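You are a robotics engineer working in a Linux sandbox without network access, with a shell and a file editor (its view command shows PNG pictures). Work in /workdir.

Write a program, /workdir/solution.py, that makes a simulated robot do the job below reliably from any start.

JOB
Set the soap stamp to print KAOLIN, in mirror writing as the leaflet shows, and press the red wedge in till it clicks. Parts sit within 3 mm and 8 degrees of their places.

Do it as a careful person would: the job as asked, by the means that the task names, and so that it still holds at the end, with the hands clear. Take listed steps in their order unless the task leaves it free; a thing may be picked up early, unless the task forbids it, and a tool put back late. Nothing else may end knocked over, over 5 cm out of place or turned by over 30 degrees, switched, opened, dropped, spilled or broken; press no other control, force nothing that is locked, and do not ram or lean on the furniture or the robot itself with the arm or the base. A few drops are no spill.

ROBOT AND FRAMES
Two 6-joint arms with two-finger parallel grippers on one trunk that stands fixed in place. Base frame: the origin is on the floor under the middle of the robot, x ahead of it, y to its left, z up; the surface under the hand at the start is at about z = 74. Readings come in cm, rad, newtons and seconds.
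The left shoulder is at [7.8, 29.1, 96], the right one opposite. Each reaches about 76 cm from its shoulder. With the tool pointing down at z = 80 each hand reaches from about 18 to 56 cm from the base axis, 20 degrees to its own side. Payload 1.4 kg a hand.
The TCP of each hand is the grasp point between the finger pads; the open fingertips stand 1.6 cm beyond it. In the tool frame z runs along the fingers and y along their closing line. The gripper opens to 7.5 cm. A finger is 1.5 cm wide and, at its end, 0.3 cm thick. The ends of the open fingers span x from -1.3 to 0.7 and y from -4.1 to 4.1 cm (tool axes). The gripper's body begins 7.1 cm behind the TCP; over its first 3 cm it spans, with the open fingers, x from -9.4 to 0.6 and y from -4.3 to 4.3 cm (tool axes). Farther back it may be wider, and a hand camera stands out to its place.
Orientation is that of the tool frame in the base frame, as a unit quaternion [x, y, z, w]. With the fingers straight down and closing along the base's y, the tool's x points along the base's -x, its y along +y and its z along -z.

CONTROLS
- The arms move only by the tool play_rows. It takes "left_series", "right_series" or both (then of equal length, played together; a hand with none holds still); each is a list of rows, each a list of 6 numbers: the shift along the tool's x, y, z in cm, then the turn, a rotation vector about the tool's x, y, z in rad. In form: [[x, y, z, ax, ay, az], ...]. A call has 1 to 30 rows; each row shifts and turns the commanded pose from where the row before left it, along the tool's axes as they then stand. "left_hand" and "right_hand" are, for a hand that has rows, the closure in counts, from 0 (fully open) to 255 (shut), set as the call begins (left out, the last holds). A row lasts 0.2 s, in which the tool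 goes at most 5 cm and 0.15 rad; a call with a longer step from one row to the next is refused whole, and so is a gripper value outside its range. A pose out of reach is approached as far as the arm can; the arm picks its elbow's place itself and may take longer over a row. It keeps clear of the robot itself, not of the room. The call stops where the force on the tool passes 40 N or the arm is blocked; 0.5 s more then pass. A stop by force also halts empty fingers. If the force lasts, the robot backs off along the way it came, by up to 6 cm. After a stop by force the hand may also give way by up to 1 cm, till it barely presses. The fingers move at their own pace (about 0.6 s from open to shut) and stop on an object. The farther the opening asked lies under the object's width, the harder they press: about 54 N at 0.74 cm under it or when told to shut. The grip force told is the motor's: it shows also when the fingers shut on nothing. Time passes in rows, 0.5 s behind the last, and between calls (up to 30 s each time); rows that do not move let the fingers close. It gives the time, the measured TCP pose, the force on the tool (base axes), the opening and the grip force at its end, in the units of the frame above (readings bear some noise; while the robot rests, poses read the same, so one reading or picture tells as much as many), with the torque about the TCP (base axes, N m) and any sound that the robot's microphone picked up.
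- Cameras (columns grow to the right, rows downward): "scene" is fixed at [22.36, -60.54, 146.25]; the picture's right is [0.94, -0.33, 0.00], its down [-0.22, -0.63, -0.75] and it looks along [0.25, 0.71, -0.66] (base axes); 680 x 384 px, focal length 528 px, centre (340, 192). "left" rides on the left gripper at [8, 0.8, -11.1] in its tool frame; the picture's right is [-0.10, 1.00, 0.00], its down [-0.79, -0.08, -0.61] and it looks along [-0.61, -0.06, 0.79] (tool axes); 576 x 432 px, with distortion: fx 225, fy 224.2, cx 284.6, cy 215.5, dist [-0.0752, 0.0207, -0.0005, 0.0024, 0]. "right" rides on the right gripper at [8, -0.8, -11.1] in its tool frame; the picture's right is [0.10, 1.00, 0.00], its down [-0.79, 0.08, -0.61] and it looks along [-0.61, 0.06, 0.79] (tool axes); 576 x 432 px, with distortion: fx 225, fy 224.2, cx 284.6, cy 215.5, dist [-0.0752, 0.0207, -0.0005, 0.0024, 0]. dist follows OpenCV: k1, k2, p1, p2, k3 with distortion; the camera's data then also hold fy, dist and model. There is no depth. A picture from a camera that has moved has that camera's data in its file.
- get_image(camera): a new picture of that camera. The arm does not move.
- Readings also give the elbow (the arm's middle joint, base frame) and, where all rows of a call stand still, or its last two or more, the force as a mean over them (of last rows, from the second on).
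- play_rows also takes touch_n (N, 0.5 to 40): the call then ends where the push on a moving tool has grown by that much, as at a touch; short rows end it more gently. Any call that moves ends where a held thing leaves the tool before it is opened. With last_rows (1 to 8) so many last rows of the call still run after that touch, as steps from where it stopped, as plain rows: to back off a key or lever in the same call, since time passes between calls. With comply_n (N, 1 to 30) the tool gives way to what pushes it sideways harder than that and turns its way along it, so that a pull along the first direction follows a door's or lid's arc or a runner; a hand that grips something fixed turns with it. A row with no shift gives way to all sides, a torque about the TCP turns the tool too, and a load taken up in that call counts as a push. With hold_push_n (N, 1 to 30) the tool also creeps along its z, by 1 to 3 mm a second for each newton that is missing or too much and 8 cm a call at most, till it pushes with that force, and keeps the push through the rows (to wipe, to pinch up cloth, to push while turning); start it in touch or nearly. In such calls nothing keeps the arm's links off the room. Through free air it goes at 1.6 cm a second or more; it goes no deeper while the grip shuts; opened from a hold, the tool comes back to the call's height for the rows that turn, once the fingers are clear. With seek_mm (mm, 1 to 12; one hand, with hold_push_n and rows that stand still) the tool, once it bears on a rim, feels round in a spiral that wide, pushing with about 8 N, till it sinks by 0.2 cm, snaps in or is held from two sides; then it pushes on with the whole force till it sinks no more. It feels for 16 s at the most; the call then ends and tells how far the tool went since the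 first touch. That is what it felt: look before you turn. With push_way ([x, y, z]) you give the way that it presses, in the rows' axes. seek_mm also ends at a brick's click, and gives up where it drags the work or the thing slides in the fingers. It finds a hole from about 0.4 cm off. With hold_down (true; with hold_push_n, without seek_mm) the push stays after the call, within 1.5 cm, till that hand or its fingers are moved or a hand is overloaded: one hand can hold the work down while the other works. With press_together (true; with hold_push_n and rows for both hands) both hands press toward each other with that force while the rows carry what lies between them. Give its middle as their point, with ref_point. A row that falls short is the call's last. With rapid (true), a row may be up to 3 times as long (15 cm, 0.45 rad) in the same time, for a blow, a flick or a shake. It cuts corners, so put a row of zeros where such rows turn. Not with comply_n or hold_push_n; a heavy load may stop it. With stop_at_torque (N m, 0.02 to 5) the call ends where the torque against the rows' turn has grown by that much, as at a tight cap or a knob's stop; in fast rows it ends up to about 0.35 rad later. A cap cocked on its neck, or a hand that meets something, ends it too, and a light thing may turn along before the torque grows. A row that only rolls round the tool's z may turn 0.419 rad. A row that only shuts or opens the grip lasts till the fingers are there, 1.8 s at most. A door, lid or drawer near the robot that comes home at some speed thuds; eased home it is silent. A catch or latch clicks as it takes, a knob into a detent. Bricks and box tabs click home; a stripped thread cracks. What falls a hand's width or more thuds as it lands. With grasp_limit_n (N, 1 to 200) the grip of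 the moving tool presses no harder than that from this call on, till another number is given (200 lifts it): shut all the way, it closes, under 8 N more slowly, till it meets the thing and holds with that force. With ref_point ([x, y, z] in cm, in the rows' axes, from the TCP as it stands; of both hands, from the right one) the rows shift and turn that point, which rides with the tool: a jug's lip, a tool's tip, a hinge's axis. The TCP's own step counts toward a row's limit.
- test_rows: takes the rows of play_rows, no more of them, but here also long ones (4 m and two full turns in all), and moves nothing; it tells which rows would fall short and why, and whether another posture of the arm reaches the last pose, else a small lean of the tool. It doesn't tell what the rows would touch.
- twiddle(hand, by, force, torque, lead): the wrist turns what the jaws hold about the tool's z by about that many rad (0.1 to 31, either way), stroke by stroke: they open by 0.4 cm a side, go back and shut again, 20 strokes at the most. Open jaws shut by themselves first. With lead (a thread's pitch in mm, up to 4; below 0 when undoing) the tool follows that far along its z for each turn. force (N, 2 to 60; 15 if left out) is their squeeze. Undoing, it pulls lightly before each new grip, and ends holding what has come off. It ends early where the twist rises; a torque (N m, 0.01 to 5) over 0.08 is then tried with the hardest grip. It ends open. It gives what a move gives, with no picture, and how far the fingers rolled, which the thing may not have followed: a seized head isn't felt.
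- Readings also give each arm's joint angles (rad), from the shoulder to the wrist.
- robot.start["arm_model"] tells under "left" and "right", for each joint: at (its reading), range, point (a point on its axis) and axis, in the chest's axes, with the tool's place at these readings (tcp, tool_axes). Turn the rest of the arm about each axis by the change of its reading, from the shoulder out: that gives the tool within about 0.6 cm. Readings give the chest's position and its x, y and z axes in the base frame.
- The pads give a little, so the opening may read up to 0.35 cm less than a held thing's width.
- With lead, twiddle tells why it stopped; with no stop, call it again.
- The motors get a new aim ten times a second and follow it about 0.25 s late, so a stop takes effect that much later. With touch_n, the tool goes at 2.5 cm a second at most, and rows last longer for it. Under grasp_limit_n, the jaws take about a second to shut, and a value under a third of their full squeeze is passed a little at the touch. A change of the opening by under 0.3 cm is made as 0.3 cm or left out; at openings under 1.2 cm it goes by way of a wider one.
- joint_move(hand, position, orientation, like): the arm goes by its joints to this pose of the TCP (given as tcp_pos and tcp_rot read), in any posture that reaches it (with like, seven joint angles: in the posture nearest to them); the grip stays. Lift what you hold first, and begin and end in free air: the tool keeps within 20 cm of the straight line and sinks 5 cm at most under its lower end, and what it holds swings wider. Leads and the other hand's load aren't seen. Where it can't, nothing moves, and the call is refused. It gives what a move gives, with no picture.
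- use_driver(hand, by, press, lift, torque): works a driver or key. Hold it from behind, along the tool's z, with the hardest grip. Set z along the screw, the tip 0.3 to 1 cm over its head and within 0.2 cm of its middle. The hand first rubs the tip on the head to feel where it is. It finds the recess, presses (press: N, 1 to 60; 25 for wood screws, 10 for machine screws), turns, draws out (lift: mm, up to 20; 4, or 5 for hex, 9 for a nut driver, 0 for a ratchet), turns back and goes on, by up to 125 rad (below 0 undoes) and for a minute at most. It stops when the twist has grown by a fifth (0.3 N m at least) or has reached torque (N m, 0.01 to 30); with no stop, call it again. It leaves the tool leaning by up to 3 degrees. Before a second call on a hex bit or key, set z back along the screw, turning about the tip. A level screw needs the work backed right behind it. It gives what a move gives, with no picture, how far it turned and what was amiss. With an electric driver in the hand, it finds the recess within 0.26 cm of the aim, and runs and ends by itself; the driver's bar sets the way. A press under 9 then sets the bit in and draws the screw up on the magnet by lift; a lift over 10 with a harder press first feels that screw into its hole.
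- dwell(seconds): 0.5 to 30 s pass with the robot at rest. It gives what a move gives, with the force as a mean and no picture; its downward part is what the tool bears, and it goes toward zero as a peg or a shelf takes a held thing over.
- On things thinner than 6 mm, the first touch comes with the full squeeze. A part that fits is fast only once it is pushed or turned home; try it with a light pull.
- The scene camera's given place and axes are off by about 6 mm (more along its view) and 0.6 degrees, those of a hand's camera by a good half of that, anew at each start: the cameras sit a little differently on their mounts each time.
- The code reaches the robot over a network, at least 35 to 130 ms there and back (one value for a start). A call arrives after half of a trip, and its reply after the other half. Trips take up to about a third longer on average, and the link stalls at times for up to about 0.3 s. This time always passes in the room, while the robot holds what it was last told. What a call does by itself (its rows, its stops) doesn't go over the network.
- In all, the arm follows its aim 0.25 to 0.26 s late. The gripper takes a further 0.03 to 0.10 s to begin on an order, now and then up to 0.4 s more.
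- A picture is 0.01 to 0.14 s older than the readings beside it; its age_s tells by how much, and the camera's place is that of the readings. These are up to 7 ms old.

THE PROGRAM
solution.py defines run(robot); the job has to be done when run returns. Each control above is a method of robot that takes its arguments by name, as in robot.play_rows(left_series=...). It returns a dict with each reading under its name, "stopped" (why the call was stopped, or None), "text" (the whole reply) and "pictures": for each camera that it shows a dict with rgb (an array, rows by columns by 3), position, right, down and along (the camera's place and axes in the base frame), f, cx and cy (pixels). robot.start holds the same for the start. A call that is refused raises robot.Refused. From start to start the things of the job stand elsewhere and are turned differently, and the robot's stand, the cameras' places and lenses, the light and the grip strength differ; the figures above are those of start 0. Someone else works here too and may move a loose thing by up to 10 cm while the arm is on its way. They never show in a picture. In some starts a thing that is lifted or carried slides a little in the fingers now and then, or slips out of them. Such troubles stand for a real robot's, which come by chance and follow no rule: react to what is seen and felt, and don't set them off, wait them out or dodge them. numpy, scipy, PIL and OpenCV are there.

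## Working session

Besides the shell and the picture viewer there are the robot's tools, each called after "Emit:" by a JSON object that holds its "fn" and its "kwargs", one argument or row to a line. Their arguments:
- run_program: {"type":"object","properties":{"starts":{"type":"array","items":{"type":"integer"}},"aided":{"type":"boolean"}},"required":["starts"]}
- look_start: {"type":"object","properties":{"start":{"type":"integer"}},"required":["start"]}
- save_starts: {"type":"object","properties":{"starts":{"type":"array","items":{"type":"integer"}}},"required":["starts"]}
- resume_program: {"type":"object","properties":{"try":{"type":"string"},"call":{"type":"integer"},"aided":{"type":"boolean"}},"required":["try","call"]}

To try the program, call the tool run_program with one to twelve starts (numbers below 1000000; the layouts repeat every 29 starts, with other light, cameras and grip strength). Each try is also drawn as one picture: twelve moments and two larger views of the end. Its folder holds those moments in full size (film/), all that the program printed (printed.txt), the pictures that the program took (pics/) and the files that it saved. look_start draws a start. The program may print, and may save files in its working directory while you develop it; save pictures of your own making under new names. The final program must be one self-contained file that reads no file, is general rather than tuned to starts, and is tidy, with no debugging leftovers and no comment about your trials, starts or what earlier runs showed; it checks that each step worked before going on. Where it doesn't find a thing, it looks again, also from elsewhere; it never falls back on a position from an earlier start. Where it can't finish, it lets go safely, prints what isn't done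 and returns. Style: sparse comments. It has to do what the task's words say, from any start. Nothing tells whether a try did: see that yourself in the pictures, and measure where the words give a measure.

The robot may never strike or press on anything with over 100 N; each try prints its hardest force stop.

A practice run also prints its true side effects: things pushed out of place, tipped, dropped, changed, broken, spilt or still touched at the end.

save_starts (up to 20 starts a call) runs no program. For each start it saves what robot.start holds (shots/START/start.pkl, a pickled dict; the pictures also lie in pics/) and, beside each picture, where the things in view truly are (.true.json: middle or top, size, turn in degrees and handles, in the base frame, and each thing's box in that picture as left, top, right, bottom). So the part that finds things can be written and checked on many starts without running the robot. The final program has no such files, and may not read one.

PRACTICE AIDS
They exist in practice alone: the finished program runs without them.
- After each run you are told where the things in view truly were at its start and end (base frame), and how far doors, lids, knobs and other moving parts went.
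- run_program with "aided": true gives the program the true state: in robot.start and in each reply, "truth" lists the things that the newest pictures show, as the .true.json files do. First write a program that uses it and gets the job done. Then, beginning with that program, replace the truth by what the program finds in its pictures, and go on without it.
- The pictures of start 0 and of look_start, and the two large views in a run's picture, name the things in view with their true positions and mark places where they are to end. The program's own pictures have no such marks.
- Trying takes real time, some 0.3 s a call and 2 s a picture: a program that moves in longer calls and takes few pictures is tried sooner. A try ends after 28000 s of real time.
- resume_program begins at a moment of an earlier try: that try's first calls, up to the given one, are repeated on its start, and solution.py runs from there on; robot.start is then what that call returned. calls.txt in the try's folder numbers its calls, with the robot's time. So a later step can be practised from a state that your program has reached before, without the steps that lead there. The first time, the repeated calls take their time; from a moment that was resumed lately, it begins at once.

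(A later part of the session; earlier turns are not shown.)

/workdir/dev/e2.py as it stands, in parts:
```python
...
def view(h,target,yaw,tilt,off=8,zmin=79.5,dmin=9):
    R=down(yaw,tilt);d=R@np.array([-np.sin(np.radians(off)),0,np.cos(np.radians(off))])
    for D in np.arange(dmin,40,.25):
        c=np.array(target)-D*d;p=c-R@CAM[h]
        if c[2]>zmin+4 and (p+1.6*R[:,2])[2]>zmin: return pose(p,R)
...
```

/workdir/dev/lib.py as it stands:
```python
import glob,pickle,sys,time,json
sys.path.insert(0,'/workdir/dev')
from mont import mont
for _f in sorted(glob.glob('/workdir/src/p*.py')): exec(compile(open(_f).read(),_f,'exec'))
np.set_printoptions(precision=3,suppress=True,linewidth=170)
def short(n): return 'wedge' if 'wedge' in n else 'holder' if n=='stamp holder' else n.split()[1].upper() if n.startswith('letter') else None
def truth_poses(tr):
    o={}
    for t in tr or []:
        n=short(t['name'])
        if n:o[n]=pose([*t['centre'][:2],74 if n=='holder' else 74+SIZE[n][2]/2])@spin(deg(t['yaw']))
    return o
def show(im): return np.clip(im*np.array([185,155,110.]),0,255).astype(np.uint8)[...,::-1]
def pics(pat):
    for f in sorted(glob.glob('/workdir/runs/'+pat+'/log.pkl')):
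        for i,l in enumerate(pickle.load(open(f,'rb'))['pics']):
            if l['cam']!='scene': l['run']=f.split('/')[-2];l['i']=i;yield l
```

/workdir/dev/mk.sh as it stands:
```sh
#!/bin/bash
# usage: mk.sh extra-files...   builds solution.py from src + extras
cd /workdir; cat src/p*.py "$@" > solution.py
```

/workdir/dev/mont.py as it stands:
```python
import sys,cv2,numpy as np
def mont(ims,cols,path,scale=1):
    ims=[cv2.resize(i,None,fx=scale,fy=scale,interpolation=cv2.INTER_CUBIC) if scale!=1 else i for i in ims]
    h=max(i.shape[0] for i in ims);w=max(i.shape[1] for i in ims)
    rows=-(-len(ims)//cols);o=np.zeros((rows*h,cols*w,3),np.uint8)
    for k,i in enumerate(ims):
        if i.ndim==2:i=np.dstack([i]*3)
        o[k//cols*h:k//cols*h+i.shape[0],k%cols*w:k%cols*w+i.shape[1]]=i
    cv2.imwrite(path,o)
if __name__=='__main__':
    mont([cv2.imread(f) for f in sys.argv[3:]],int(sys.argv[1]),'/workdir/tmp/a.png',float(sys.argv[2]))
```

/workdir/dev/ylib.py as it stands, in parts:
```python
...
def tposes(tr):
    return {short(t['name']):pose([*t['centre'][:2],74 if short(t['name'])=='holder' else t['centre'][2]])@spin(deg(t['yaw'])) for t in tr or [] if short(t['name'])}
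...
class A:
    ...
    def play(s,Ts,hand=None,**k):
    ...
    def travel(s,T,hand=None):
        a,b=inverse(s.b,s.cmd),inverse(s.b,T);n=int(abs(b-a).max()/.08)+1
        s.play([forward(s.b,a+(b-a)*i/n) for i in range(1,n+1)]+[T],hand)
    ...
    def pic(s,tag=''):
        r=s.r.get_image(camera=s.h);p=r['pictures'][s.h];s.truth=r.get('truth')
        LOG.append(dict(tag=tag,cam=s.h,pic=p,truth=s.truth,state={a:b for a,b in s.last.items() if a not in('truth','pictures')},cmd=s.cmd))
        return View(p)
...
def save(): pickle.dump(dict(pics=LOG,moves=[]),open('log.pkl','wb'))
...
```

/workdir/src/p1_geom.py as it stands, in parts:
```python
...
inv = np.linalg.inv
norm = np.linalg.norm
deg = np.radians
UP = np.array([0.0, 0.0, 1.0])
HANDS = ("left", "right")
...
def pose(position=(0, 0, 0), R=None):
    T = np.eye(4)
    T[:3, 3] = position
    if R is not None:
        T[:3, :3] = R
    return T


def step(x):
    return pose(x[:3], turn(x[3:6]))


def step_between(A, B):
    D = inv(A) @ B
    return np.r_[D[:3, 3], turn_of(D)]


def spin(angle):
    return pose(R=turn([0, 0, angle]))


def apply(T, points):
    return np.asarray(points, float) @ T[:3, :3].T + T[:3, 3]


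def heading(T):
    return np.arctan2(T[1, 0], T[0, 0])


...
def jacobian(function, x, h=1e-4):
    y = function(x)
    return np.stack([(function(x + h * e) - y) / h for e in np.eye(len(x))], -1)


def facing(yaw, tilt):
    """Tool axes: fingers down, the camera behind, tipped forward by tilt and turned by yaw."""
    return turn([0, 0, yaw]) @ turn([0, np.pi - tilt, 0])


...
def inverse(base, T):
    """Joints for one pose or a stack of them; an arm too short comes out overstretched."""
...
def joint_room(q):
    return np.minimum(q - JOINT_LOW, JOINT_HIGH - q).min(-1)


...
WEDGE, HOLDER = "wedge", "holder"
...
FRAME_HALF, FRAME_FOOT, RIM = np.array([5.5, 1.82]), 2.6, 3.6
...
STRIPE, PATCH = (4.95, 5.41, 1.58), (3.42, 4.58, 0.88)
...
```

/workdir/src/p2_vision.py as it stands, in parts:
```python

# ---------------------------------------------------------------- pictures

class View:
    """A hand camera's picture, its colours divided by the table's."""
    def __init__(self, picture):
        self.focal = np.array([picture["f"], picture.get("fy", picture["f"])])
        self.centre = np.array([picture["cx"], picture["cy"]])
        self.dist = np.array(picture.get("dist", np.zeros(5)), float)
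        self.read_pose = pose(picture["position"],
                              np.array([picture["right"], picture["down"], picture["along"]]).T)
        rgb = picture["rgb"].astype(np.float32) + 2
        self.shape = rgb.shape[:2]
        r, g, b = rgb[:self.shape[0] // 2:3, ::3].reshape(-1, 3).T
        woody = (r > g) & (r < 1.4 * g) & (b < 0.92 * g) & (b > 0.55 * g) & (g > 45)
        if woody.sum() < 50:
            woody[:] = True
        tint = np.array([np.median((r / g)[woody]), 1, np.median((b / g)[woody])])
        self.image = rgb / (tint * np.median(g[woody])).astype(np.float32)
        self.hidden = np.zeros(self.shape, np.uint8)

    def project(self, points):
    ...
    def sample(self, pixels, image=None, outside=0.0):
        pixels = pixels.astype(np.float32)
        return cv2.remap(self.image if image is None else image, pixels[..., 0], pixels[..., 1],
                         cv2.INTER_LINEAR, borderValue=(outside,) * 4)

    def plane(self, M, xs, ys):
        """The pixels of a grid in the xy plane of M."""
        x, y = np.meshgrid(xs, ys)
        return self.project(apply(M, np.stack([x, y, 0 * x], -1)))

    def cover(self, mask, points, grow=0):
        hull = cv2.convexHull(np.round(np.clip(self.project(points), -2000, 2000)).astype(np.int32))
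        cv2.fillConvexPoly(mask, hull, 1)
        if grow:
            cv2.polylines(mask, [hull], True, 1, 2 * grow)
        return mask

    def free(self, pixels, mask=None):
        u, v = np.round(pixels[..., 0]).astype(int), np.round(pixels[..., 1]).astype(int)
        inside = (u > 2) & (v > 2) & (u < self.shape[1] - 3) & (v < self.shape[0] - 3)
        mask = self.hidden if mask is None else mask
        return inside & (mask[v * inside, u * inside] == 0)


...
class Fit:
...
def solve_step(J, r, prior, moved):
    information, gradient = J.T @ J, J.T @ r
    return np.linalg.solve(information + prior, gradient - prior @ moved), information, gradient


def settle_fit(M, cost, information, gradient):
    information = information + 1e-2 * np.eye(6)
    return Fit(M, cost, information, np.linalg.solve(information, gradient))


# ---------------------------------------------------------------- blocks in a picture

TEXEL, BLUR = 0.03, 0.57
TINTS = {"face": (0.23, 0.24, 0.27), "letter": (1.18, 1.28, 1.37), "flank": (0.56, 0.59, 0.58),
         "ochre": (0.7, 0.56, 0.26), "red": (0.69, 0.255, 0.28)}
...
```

View /workdir/tmp/a.png

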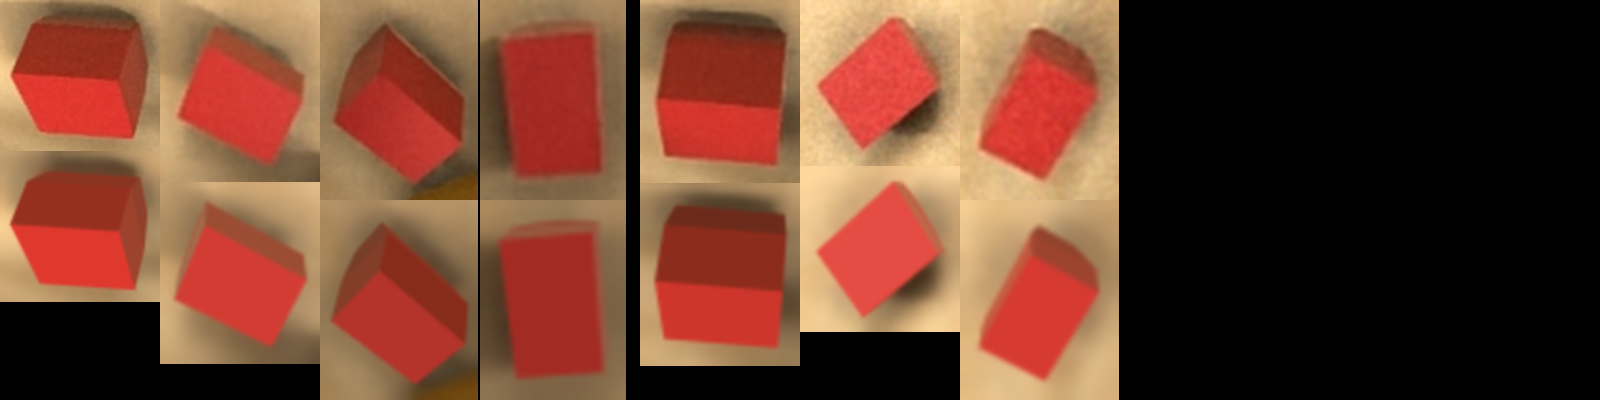

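```bash
cd /workdir; cat > dev/e11.py <<'E'
def run(robot):
  try:
    a=A(robot,'left');o=A(robot,'right');o.travel(pose([26,-38,98],facing(0,.17)))
    tp=tposes(robot.start['truth']);B=tp[WEDGE]
    for yaw in (-90,-45,0,-135):
        T=pose(B[:3,3]+[0,0,1.],facing(heading(B)+deg(yaw+16),deg(35)))@pose((-2.5,0,-4.2))
        print(T[:3,3],inverse(a.b,T))
        if joint_room(inverse(a.b,T))<.05:continue
        a.travel(pose((0,0,8))@T,hand=100);a.travel(T);a.play([a.cmd]*2);a.pic('w%d'%yaw);a.travel(pose((0,0,8))@T)
  finally: save()
E
sed -i 's/+deg(yaw+16)/+deg(yaw)/' dev/e11.py; sed -i 's/for yaw in (-90,-45,0,-135)/for yaw in (-10,-45,-90,-110,45)/' dev/e11.py;  dev/mk.sh dev/ylib.py dev/e11.py
```

```text
(no output)
```

Emit:
{"fn": "run_program", "kwargs": {
  "starts": [15],
  "aided": true
}}

```text
start 15: the program ran to its end; ended at 33 s after 21 calls; force stops 0; side effects: none; picture: runs/016_start15/film.png
truly, at the start (base frame, cm): stamp holder middle [38.7, 9.3, 75.8], turned -14.0 degrees; letter n block middle [24.5, 17.8, 75.2], turned 61.0 degrees; letter i block middle [40.7, 25.4, 75.2], turned -79.0 degrees; letter l block middle [49.5, 11.2, 75.2], turned -112.0 degrees; letter o block middle [60.7, 9.6, 75.2], turned -66.0 degrees; letter a block middle [41.6, 36.1, 75.2], turned 82.0 degrees; letter k block middle [42.8, -14.0, 75.2], turned -131.0 degrees; lock wedge middle [28.4, 10.8, 75.0], turned 17.0 degrees; letter t block middle [43.3, 20.0, 75.2], turned -90.0 degrees; battery pack middle [47.3, 38.0, 76.2], turned -90.0 degrees; letter e block middle [49.8, -3.0, 75.2], turned -90.0 degrees; mould tube middle [53.3, -21.0, 80.0], turned -90.0 degrees; kaolin dose jar middle [56.3, 36.5, 76.7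], turned -90.0 degrees; clamp knob middle [47.3, 45.5, 75.0], turned -90.0 degrees; stand post middle [47.3, 52.5, 82.8], turned -90.0 degrees; silicone end plug middle [47.8, -30.0, 75.0], turned -90.0 degrees
truly, at the end (base frame, cm): stamp holder middle [38.7, 9.3, 75.8], turned -14.0 degrees; letter n block middle [24.5, 17.8, 75.2], turned 61.0 degrees; letter i block middle [40.7, 25.4, 75.2], turned -79.0 degrees; letter l block middle [49.5, 11.2, 75.2], turned -112.0 degrees; letter o block middle [60.7, 9.6, 75.2], turned -66.0 degrees; letter a block middle [41.6, 36.1, 75.2], turned 82.0 degrees; letter k block middle [42.8, -14.0, 75.2], turned -131.0 degrees; lock wedge middle [28.4, 10.8, 75.0], turned 17.0 degrees; letter t block middle [43.3, 20.0, 75.2], turned -90.0 degrees; letter e block middle [49.8, -3.0, 75.2], turned -90.0 degrees; silicone end plug middle [47.8, -30.0, 75.0], turned -90.0 degrees; battery pack middle [47.3, 38.0, 76.2], turned -90.0 degrees; mould tube middle [53.3, -21.0, 80.0], turned -90.0 degrees; column mould base middle [54.8, -45.0, 82.5], turned -90.0 degrees; kaolin dose jar middle [56.3, 36.5, 76.7], turned -90.0 degrees; flower screen middle [56.8, -30.0, 75.1], turned -90.0 degrees
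[28.04 10.76 80.87] [-0.89  0.14  2.48  0.17 -0.51 -0.92]
  TEXT ["left hand out of reach, approached as far as the arm can: row 5 (row 5: the arm would meet the robot's body; short by 1.6 cm and 0.0 rad)"]
[28.08 10.97 80.87] [-0.77  0.04  2.64 -0.13 -0.16 -0.23]
[28.29 11.15 80.87] [-0.57  0.08  2.57  0.    0.38  0.61]
[28.42 11.16 80.87] [-0.52  0.16  2.44  0.23  0.54  1.02]
[28.23 10.48 80.87] [-0.9   0.46  2.02  0.94 -0.55 -2.07]
```

```bash
cd /workdir; cat > dev/v3.py <<'E'
from lib import *
o=[]
for l in pics('016*'):
    v=View(l['pic']);im=v.image;m=(im[...,0]>2*im[...,1])&(im[...,0]>.2);m[220:]=0
    n,lab,st,ce=cv2.connectedComponentsWithStats(m.astype(np.uint8));k=1+st[1:,4].argmax();x,y=ce[k].astype(int)
    o.append(cv2.resize(l['pic']['rgb'][max(y-40,0):y+40,x-40:x+40,::-1],None,fx=5,fy=5,interpolation=cv2.INTER_CUBIC))
mont(o,4,'tmp/a.png')
E
python dev/v3.py
```

```text
(no output)
```

View /workdir/tmp/a.png

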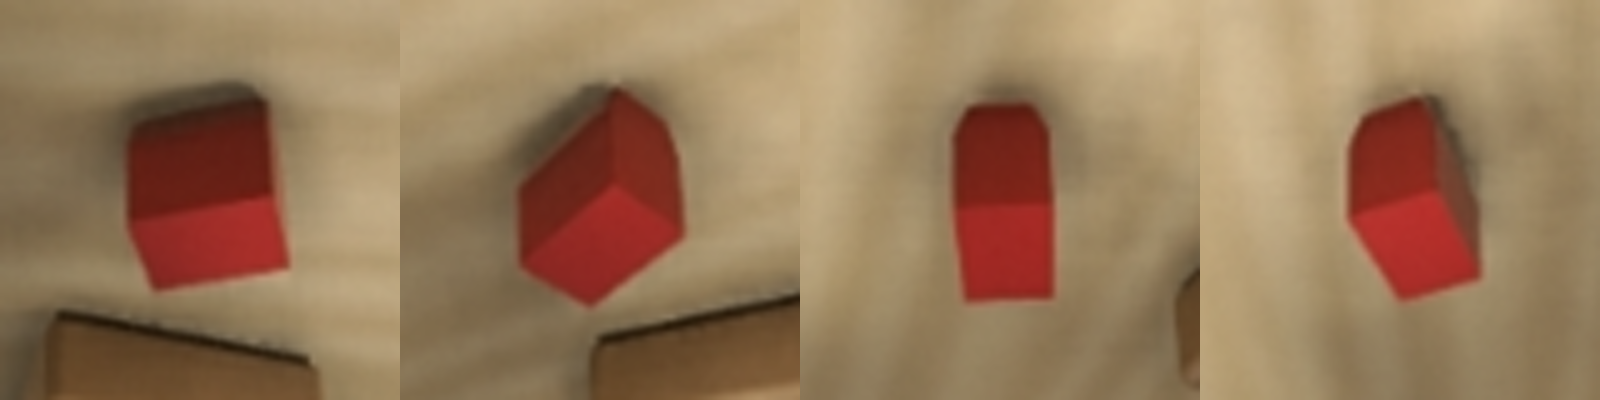

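```bash
cd /workdir; cat >> src/p1_geom.py <<'E'


# ---------------------------------------------------------------- hand

TIP, FINGER_FRONT, FULL_OPENING = 1.6, 0.65, 7.5
# Cuts through a finger: height over its tip, x of its back edge, thickness.
FINGER_CUTS = ((0, -0.6, 0.3), (1.5, -2.1, 0.62), (3.0, -3.8, 1.25), (6.5, -9.0, 3.0))


def finger_pieces(opening, side):
    cuts = [[(FINGER_FRONT, side * opening / 2, TIP - h), (back, side * opening / 2, TIP - h),
             (FINGER_FRONT, side * (opening / 2 + thick), TIP - h), (back, side * (opening / 2 + thick), TIP - h)]
            for h, back, thick in FINGER_CUTS]
    return [np.array(a + b) for a, b in zip(cuts, cuts[1:])]
E
cat > dev/t5.py <<'E'
from lib import *
def tcp(st,h): return pose(st[h+'_tcp_pos'],Rotation.from_quat(st[h+'_tcp_rot']).as_matrix())
o=[]
for l in list(pics('006*'))[:5]+[list(pics('009_start1'))[k] for k in(3,25,30)]:
    v=View(l['pic']);h=l['cam'];M=inv(v.read_pose)@tcp(l['state'],h);w=l['state'][h+'_gripper_width']
    im=cv2.resize(l['pic']['rgb'][150:330,150:450,::-1],None,fx=2,fy=2,interpolation=cv2.INTER_CUBIC)
    for s in(-1,1):
        for p in finger_pieces(w,s):
            u=(v.project(apply(M,p))-[150,150])*2+.5;cv2.polylines(im,[cv2.convexHull(np.round(u).astype(np.int32))],True,(0,255,0))
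    o.append(im)
mont(o[2:],3,'tmp/a.png',.9)
E
python dev/t5.py
```

```text
(no output)
```

View /workdir/tmp/a.png

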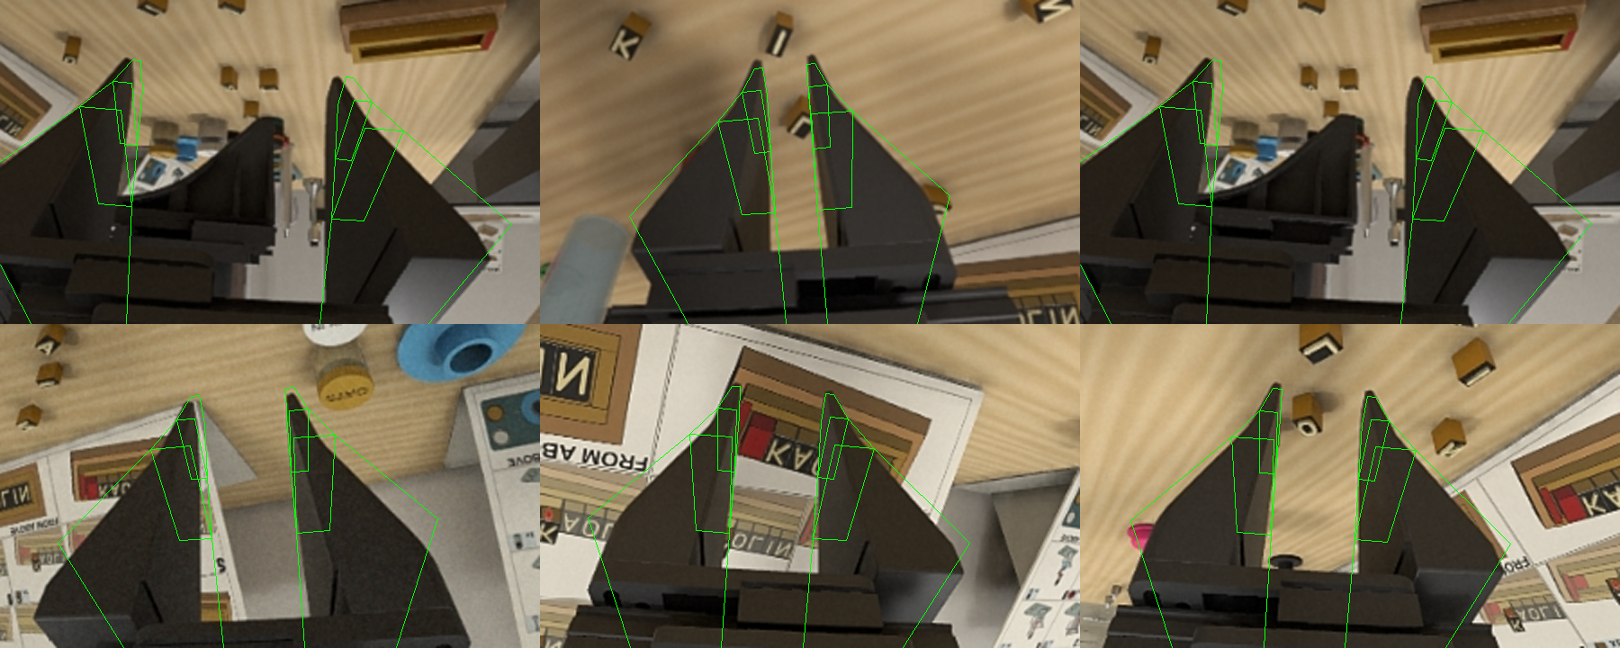

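```bash
cd /workdir; python - <<'E'
s=open('src/p2_vision.py').read()
s=s.replace('''        self.hidden = np.zeros(self.shape, np.uint8)
''','''        r, g, b = self.image.transpose(2, 0, 1)
        self.yellow = g - b
        self.brassy = (g - b) / (g + 0.05)
        self.ruddy = (r - g) / (r + 0.05)
        self.hidden = np.zeros(self.shape, np.uint8)
''')
s=s.replace('''

# ---------------------------------------------------------------- blocks in a picture
''','''

# ---------------------------------------------------------------- edges in a picture

def line_marks(a, b, inward, spacing):
    """Rows of (point, direction, inward) along a straight edge."""
    a, b = np.array(a, float), np.array(b, float)
    count = max(1, round(norm(b - a) / spacing))
    return [(a + (b - a) * (k + 0.5) / count, (b - a) / norm(b - a), inward) for k in range(count)]


def edge_offsets(view, coarse, fine, pixels, normals, reach):
    """Where along each normal the picture rises, and by how much."""
    s = np.arange(-reach - 2, reach + 2.1, 0.5)
    grid = pixels[:, None] + s[:, None] * normals[:, None]
    along = (normals[:, ::-1] * (1, -1))[:, None]
    coarse, fine = (sum(view.sample(grid + k * along, image) for k in (-1, 0, 1)) / 3 for image in (coarse, fine))
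    rise = coarse[:, 6:-2] - coarse[:, 2:-6]
    k = (rise * np.exp(-0.5 * (s[4:-4] / reach) ** 2)).argmax(1)
    rows = np.arange(len(k))
    window = fine[rows[:, None], k[:, None] + np.arange(9)]
    share = np.clip((window - window[:, :1]) / np.maximum(window[:, -1:] - window[:, :1], 1e-3), 0, 1)
    return s[k + 8] + 0.25 - 0.5 * share.sum(1), rise[rows, k]


def fit_edges(view, M, marks_for, coarse, fine, prior, reaches, mask):
    """Fits edges that rise inward; the cost is the share of the visible ones that are missing."""
    start = M
    for reach in reaches:
        points, directions, inward = marks_for(inv(M)[:3, 3]).transpose(1, 0, 2)
        pixels = view.project(apply(M, points))
        normals = (view.project(apply(M, points + 0.01 * directions)) - pixels)[:, ::-1] * (1, -1)
        normals *= np.sign(((view.project(apply(M, points + 0.01 * inward)) - pixels) * normals).sum(1))[:, None]
        normals /= norm(normals, axis=1, keepdims=True) + 1e-9
        shown = np.all([view.free(pixels + k * normals, mask) for k in (-2, 0, 2)], 0)
        if shown.sum() < 12:
            return Fit(M, 1.0)
        points, pixels, normals = points[shown], pixels[shown], normals[shown]
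        offsets, rise = edge_offsets(view, coarse, fine, pixels, normals, reach)
        J = jacobian(lambda x: (view.project(apply(M @ step(x), points)) * normals).sum(1), np.zeros(6))
        x = np.zeros(6)
        for spread in (reach, reach / 2, reach / 4):
            weight = (rise > 0.12) / (1 + ((offsets - J @ x) / spread) ** 2) / (0.3 * reach)
            x, information, gradient = solve_step(J * weight[:, None], offsets * weight, prior,
                                                  step_between(start, M))
        cost = 1 - np.mean((rise > 0.12) & (abs(offsets - J @ x) < 0.8))
        M, gradient = M @ step(x), gradient - information @ x
    return settle_fit(M, cost, information, gradient)


def holder_marks(camera):
    marks = []
    for axis, sign in product((0, 1), (-1, 1)):
        out, across = np.eye(3)[axis] * sign, np.eye(3)[1 - axis] * (FRAME_HALF[1 - axis] - 0.15)
        wall_shown = camera @ out > FRAME_HALF[axis]
        if axis == 1 or sign < 0 or camera @ out > FRAME_HALF[axis] + 3:
            middle = out * FRAME_HALF[axis] + UP * (FRAME_FOOT if wall_shown else RIM)
            marks += line_marks(middle - across, middle + across, UP if wall_shown else -out, 0.25)
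    marks += line_marks((STRIPE[0], -1.4, RIM), (STRIPE[0], 1.4, RIM), (-1, 0, 0), 0.35)
    return np.array(marks)


def fit_holder(view, M, prior, mask, reaches=(8, 4, 2, 2)):
    return fit_edges(view, M, holder_marks, view.brassy, view.yellow, prior, reaches, mask)


def finger_marks(opening):
    marks = []
    for side in (-1, 1):
        tip, middle = finger_pieces(opening, side)[:2]
        marks += line_marks(tip[0], tip[2], (0, 0, -1), 0.3) * 3
        marks += line_marks(tip[1], tip[5], (1, 0, 0), 0.25)
        for piece in (tip, middle):
            marks += line_marks(piece[2], piece[6], (0, -side, 0), 0.25)
    return np.array(marks)


def fit_fingers(view, M, opening):
    """The tool's pose in the camera, from the outline of the open fingers."""
    dark = -cv2.cvtColor(view.image, cv2.COLOR_RGB2GRAY)
    marks = finger_marks(opening)
    prior = np.diag(np.repeat([0.5, 0.003], 3) ** -2.0)
    return fit_edges(view, M, lambda camera: marks, -np.sqrt(-dark), dark, prior, (10, 6, 3, 2, 2),
                     np.zeros_like(view.hidden))


HOLDER_GRID = 0.4


@lru_cache(None)
def holder_templates():
    axis = np.arange(-18, 19) * HOLDER_GRID
    gx, gy = np.meshgrid(axis, axis)
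    templates = []
    for angle in deg(np.arange(0, 360, 6)):
        x, y = gx * np.cos(angle) + gy * np.sin(angle), gy * np.cos(angle) - gx * np.sin(angle)
        beyond = np.maximum(abs(x) - FRAME_HALF[0], abs(y) - FRAME_HALF[1])
        brass = np.clip(-beyond / HOLDER_GRID + 0.5, 0, 1) - ((beyond > 0.4) & (beyond < 1.4))
        red = (x > PATCH[0]) & (beyond < 0)
        templates.append((angle, (brass * (1 - red)).astype(np.float32), red.astype(np.float32)))
    return templates


def holder_guess(view, M, half):
    """The likeliest pose of the holder on the table within half of M, and how well it matches."""
    xs, ys = (np.arange(-h - 7.2, h + 7.3, HOLDER_GRID) for h in half)
    pixels = view.plane(M @ pose((0, 0, RIM - 0.3)), xs, ys)
    shown = view.free(pixels)
    red = (np.clip(view.sample(pixels, view.ruddy) / 0.2 - 1.5, 0, 1) * shown
           * (view.sample(pixels, view.brassy) < 0.2)).astype(np.float32)
    brass = (np.clip(view.sample(pixels, view.brassy) / 0.15 - 1.2, 0, 1) * shown).astype(np.float32)
    best = (-1, M)
    for angle, brass_shape, red_shape in holder_templates():
        score = (cv2.matchTemplate(brass, brass_shape, cv2.TM_CCORR)
                 + 2 * np.minimum(cv2.matchTemplate(red, red_shape, cv2.TM_CCORR), 20)) / 240
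        _, top, _, (column, row) = cv2.minMaxLoc(score)
        if top > best[0]:
            best = (top, M @ pose((xs[column + 18], ys[row + 18], 0)) @ spin(angle))
    return best[1], best[0]


# ---------------------------------------------------------------- blocks in a picture
''')
open('src/p2_vision.py','w').write(s)
E
cat >> dev/lib.py <<'E'
def tcp(st,h): return pose(st[h+'_tcp_pos'],Rotation.from_quat(st[h+'_tcp_rot']).as_matrix())
def starts():
    for k in range(29): yield k,pickle.load(open(f'/workdir/shots/{k}/start.pkl','rb'))
E
cat > dev/t6.py <<'E'
import lib
from lib import *
D=[(h,View(s['pictures'][h]),tcp(s,h),s[h+'_gripper_width']) for k,s in starts() for h in HANDS]
def go(pr=False):
    X=[];R=[]
    for h,v,T,w in D:
        M=inv(v.read_pose)@T;f=fit_fingers(v,M,w);X.append(np.r_[step_between(M,f.pose),f.cost])
        P,d,i=finger_marks(w).transpose(1,0,2);u=v.project(apply(f.pose,P));n=(v.project(apply(f.pose,P+.01*d))-u)[:,::-1]*(1,-1)
        n*=np.sign(((v.project(apply(f.pose,P+.01*i))-u)*n).sum(1))[:,None];n/=norm(n,axis=1,keepdims=True)
        dark=-cv2.cvtColor(v.image,cv2.COLOR_RGB2GRAY);R.append(edge_offsets(v,-np.sqrt(-dark),dark,u,n,2)[0])
    X=np.array(X);print('mean',X[::2].mean(0),X[1::2].mean(0),'\nsd',X.std(0),'\ncost',np.sort(X[:,6])[::4]);print(np.median(R,0).reshape(2,-1).round(1))
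    print(np.sqrt(np.diag(inv(f.information+np.diag(np.repeat([0.5, 0.003], 3) ** -2.0)))))
go()
for c in eval(sys.argv[1]) if len(sys.argv)>1 else []:
    lib.FINGER_CUTS=c;go()
E
python dev/t6.py
```

```text
mean [ 0.033 -0.064 -0.466 -0.     0.     0.     0.43 ] [-0.047 -0.027 -0.368  0.     0.    -0.     0.393] 
sd [0.241 0.238 0.302 0.    0.    0.    0.058] 
cost [0.354 0.375 0.375 0.375 0.375 0.375 0.375 0.375 0.396 0.396 0.417 0.438 0.458 0.521 0.562]
[[-2.5 -2.5 -2.5 -0.2 -0.1 -0.1 -0.  -0.   0.1  0.2  0.5 -0.4 -0.3 -0.2 -0.1  0.   0.1  0.6  1.2  1.9  2.4  2.5  2.5  2.5]
 [-2.5 -2.5 -2.5 -0.2 -0.1 -0.1 -0.1 -0.   0.1  0.2  0.4 -0.4 -0.3 -0.3 -0.1 -0.   0.   0.5  1.2  1.8  2.2  2.4  2.3  2.3]]
[0.021 0.013 0.055 0.003 0.003 0.003]
```

```bash
cd /workdir; python dev/t6.py "[((0,-.6,.3),(1.5,-2.1,.5),(3,-3.8,.9),(6.5,-9,3)),((0,-.6,.22),(1.5,-2.1,.5),(3,-3.8,1.),(6.5,-9,3)),((0,-.6,.25),(1.5,-2.1,.55),(3,-3.8,1.05),(6.5,-9,3))]" | tail -21; cat > dev/v4.py <<'E'
from lib import *
o=[]
for k,s in list(starts())[:3]:
  for h in HANDS:
    v=View(s['pictures'][h]);M=inv(v.read_pose)@tcp(s,h)
    for sd in(-1,1):
        c=v.project(apply(M,(.65,sd*3.9,1.6))).round().astype(int);lo=c-[30,12]
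        im=cv2.resize(s['pictures'][h]['rgb'][lo[1]:lo[1]+60,lo[0]:lo[0]+60,::-1],None,fx=4,fy=4,interpolation=cv2.INTER_CUBIC)
        for p in finger_pieces(7.5,sd)[:2]:
            u=(v.project(apply(M,p))-lo)*4+1.5;cv2.polylines(im,[cv2.convexHull(np.round(u).astype(np.int32))],True,(0,255,0))
        o.append(im)
mont(o,6,'tmp/a.png')
E
python dev/v4.py
```

```text
[[-2.5 -2.5 -2.5 -0.2 -0.1 -0.1 -0.  -0.   0.1  0.2  0.5 -0.4 -0.3 -0.2 -0.1  0.   0.1  0.6  1.2  1.9  2.4  2.5  2.5  2.5]
 [-2.5 -2.5 -2.5 -0.2 -0.1 -0.1 -0.1 -0.   0.1  0.2  0.4 -0.4 -0.3 -0.3 -0.1 -0.   0.   0.5  1.2  1.8  2.2  2.4  2.3  2.3]]
[0.021 0.013 0.055 0.003 0.003 0.003]
mean [ 0.102 -0.064 -0.329  0.     0.    -0.     0.147] [ 0.022 -0.026 -0.211  0.     0.     0.     0.077] 
sd [0.239 0.238 0.323 0.    0.    0.    0.092] 
cost [0.    0.    0.022 0.022 0.043 0.065 0.087 0.087 0.109 0.13  0.152 0.174 0.196 0.261 0.326]
[[-0.6 -0.6 -0.6 -0.   0.   0.1  0.1  0.2  0.2  0.3  0.5  0.4  0.3  0.2  0.  -0.1 -0.3 -0.2  0.1  0.4  0.7  0.7  0.3]
 [-0.5 -0.5 -0.5 -0.   0.   0.   0.1  0.1  0.2  0.4  0.5  0.5  0.3  0.2  0.  -0.1 -0.3 -0.2  0.1  0.4  0.6  0.6  0.3]]
[0.017 0.012 0.049 0.003 0.003 0.003]
mean [ 0.139 -0.062 -0.343  0.     0.    -0.     0.275] [ 0.056 -0.029 -0.218 -0.     0.     0.     0.224] 
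sd [0.237 0.237 0.328 0.    0.    0.001 0.072] 
cost [0.174 0.196 0.196 0.196 0.196 0.217 0.217 0.217 0.217 0.239 0.261 0.283 0.304 0.37  0.435]
[[-0.2 -0.2 -0.2 -0.1 -0.1 -0.   0.   0.1  0.1  0.2  0.4 -0.1 -0.1 -0.1 -0.   0.   0.   0.3  0.9  1.4  1.9  2.1  1.9]
 [-0.1 -0.1 -0.1 -0.1 -0.1 -0.   0.   0.1  0.1  0.2  0.4 -0.1 -0.1 -0.1 -0.1 -0.  -0.   0.3  0.8  1.4  1.8  2.   1.9]]
[0.017 0.012 0.042 0.003 0.003 0.003]
mean [ 0.098 -0.064 -0.362  0.     0.    -0.     0.337] [ 0.018 -0.027 -0.248 -0.     0.     0.     0.318] 
sd [0.238 0.238 0.322 0.    0.    0.    0.054] 
cost [0.217 0.261 0.283 0.283 0.283 0.304 0.326 0.326 0.348 0.348 0.348 0.348 0.37  0.391 0.457]
[[-1.  -1.  -1.  -0.1 -0.1  0.   0.1  0.1  0.1  0.3  0.5 -0.2 -0.1 -0.   0.   0.1  0.2  0.5  1.   1.6  2.   2.   1.8]
 [-0.9 -0.9 -0.9 -0.1 -0.1 -0.   0.   0.1  0.2  0.3  0.5 -0.1 -0.1 -0.  -0.   0.1  0.1  0.4  1.   1.5  1.9  1.9  1.7]]
[0.018 0.012 0.053 0.003 0.003 0.003]
```

View /workdir/tmp/a.png

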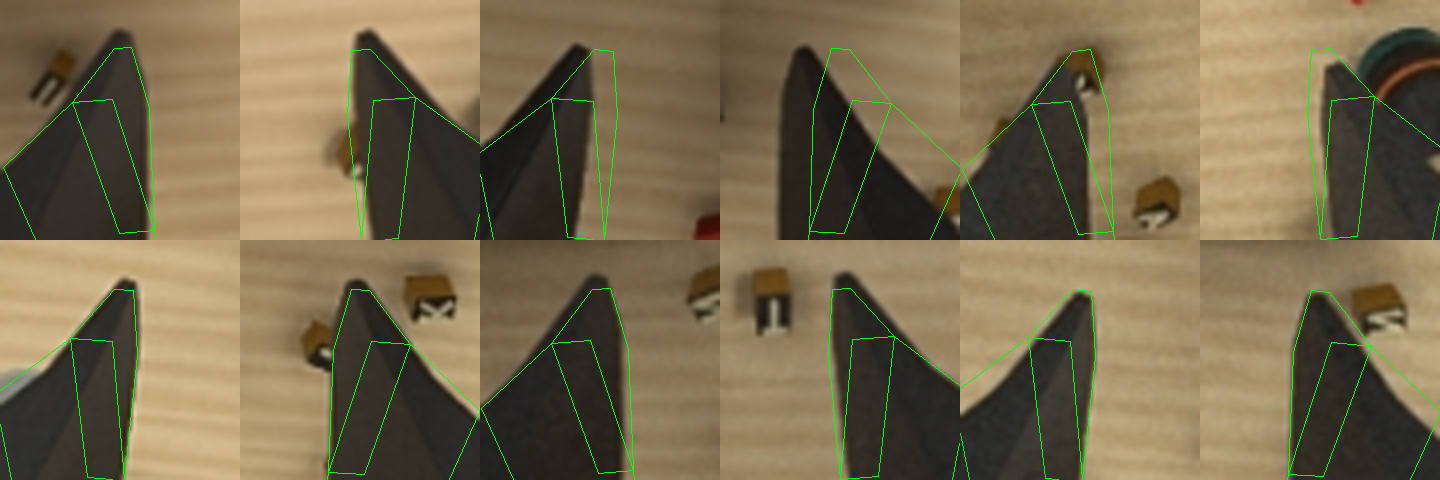

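```bash
cd /workdir; python - <<'E'
s=open('src/p1_geom.py').read()
i=s.index("TIP, FINGER_FRONT")
s=s[:i]+'''TIP, FINGER_FRONT, PAD, FULL_OPENING = 1.6, 0.57, 0.05, 7.5
# Cuts through a finger: height over its tip, x of its back edge, thickness.
FINGER_CUTS = ((0, -0.68, 0.27), (1.5, -2.2, 0.5), (3.0, -3.9, 0.9), (6.5, -9.0, 3.0))


def finger_pieces(opening, side):
    cuts = [[(x, side * (opening / 2 + PAD + y), TIP - h) for y in (0, thick) for x in (FINGER_FRONT, back)]
            for h, back, thick in FINGER_CUTS]
    return [np.array(a + b) for a, b in zip(cuts, cuts[1:])]
'''
open('src/p1_geom.py','w').write(s)
E
python dev/t6.py
cat >> dev/lib.py <<'E'
def mask_hand(v,T,w):
    M=inv(v.read_pose)@T
    for s in(-1,1):
        for p in finger_pieces(w,s): v.cover(v.hidden,apply(M,p),4)
    v.hidden[int(v.centre[1])+45:,90:490]=1
E
cat > dev/t7.py <<'E'
from lib import *
prior=np.diag(1/np.array([1,1,1,.07,.07,.2])**2)
o=[];out=[]
for l in list(pics('005*'))+list(pics('009*')):
    tp=truth_poses(l['truth'])
    v=View(l['pic']);h=l['cam'];mask_hand(v,tcp(l['state'],h),l['state'][h+'_gripper_width'])
    C=inv(v.read_pose);t=time.time()
    G,sc=holder_guess(v,C@pose((45,0,74)),(25,35));t1=time.time()-t
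    f=fit_holder(v,G,prior,v.hidden);t2=time.time()-t-t1
    d=step_between(C@tp[HOLDER],f.pose) if HOLDER in tp else np.full(6,99.)
    good=norm(d[:2])<3.5 and abs(d[5])<.2
    out.append((l['run'],l['i'],sc,f.cost,good,HOLDER in tp,norm(f.pose[:3,3])))
    if (good!=(sc>.45 and f.cost<.4)) and (sc>.3):
        print(l['run'],l['i'],'%.2f %.2f'%(sc,f.cost),d,'%.2f %.2f'%(t1,t2))
        im=l['pic']['rgb'][...,::-1].copy()
        for u in v.project(apply(f.pose,holder_marks(inv(f.pose)[:3,3])[:,0])): cv2.circle(im,tuple(np.round(u).astype(int)),1,(0,255,0),-1)
        cv2.putText(im,'%.2f %.2f %d'%(sc,f.cost,good),(3,22),0,.8,(255,255,255),2);o.append(im)
a=np.array([x[2:] for x in out],float);g=a[:,2]>0
print(len(a),g.sum(),a[:,3].sum());print('good score',np.sort(a[g,0])[::6],'\ncost',np.sort(a[g,1])[::6],'\nbad score',np.sort(a[~g,0])[::-1][:12],'\ncost',np.sort(a[~g,1])[:12])
mont(o[:16],4,'tmp/a.png',.65)
E
python dev/t7.py
```

```text
mean [ 0.099 -0.075 -0.167  0.     0.    -0.     0.145] [ 0.016 -0.017 -0.045 -0.     0.     0.     0.077] 
sd [0.241 0.242 0.332 0.    0.    0.    0.085] 
cost [0.    0.021 0.042 0.042 0.062 0.062 0.062 0.083 0.083 0.125 0.146 0.167 0.208 0.25  0.312]
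[[-0.4 -0.4 -0.4 -0.1 -0.1 -0.   0.1  0.1  0.1  0.2  0.3  0.5  0.2  0.1  0.  -0.  -0.1 -0.2 -0.1  0.2  0.5  0.8  0.9  0.5]
 [-0.4 -0.4 -0.4 -0.1 -0.  -0.   0.   0.1  0.1  0.2  0.3  0.5  0.2  0.1  0.  -0.1 -0.1 -0.2 -0.1  0.2  0.5  0.7  0.7  0.5]]
[0.016 0.011 0.044 0.003 0.003 0.003]
005_start0 26 0.45 0.17 [-38.546  22.25   -0.236  -0.05    0.024   1.579] 0.03 0.01
005_start0 27 0.47 0.09 [-39.724  22.722  -1.046  -0.158  -0.205   1.318] 0.03 0.01
009_start1 7 0.64 0.82 [ 1.224  0.763 -0.259 -0.016 -0.054  0.183] 0.03 0.01
009_start1 12 0.70 0.36 [-3.78   0.463 -1.583 -0.016  0.129  0.053] 0.03 0.01
009_start1 17 0.66 0.33 [-3.458  0.657 -1.55  -0.048  0.044  0.04 ] 0.03 0.01
009_start1 25 0.56 0.39 [ 39.882 -22.178   0.419  -0.158   0.051   0.37 ] 0.03 0.01
009_start1 26 0.53 0.23 [ 36.582 -23.187   0.805  -0.163  -0.235  -2.977] 0.03 0.01
009_start20 6 0.47 0.25 [ 4.73  -2.47  -0.847  0.057  0.024 -0.155] 0.03 0.01
009_start4 0 0.64 0.46 [ 2.969 -0.701 -0.569  0.14  -0.032 -0.002] 0.03 0.01
009_start4 1 0.68 0.04 [-0.18  -1.026  0.564  0.059 -0.031 -3.134] 0.03 0.01
009_start4 6 0.65 0.77 [ 1.519 -1.374  0.032 -0.001  0.007  0.179] 0.03 0.01
009_start7 14 0.58 0.14 [-18.565   1.886  -0.406  -0.065  -0.119   1.595] 0.03 0.01
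009_start7 30 0.66 0.38 [-4.897 -1.227 -0.406 -0.118  0.175  3.122] 0.03 0.01
184 102 184.0
good score [0.475 0.592 0.639 0.672 0.731 0.761 0.776 0.839 0.849 0.859 0.867 0.873 0.899 0.915 0.923 0.946 0.964] 
cost [0.    0.    0.009 0.012 0.02  0.028 0.036 0.049 0.077 0.095 0.112 0.159 0.168 0.192 0.208 0.273 0.317] 
bad score [0.752 0.749 0.701 0.681 0.663 0.658 0.658 0.644 0.64  0.584 0.581 0.575] 
cost [0.037 0.09  0.136 0.136 0.159 0.172 0.215 0.217 0.224 0.233 0.243 0.246]
```

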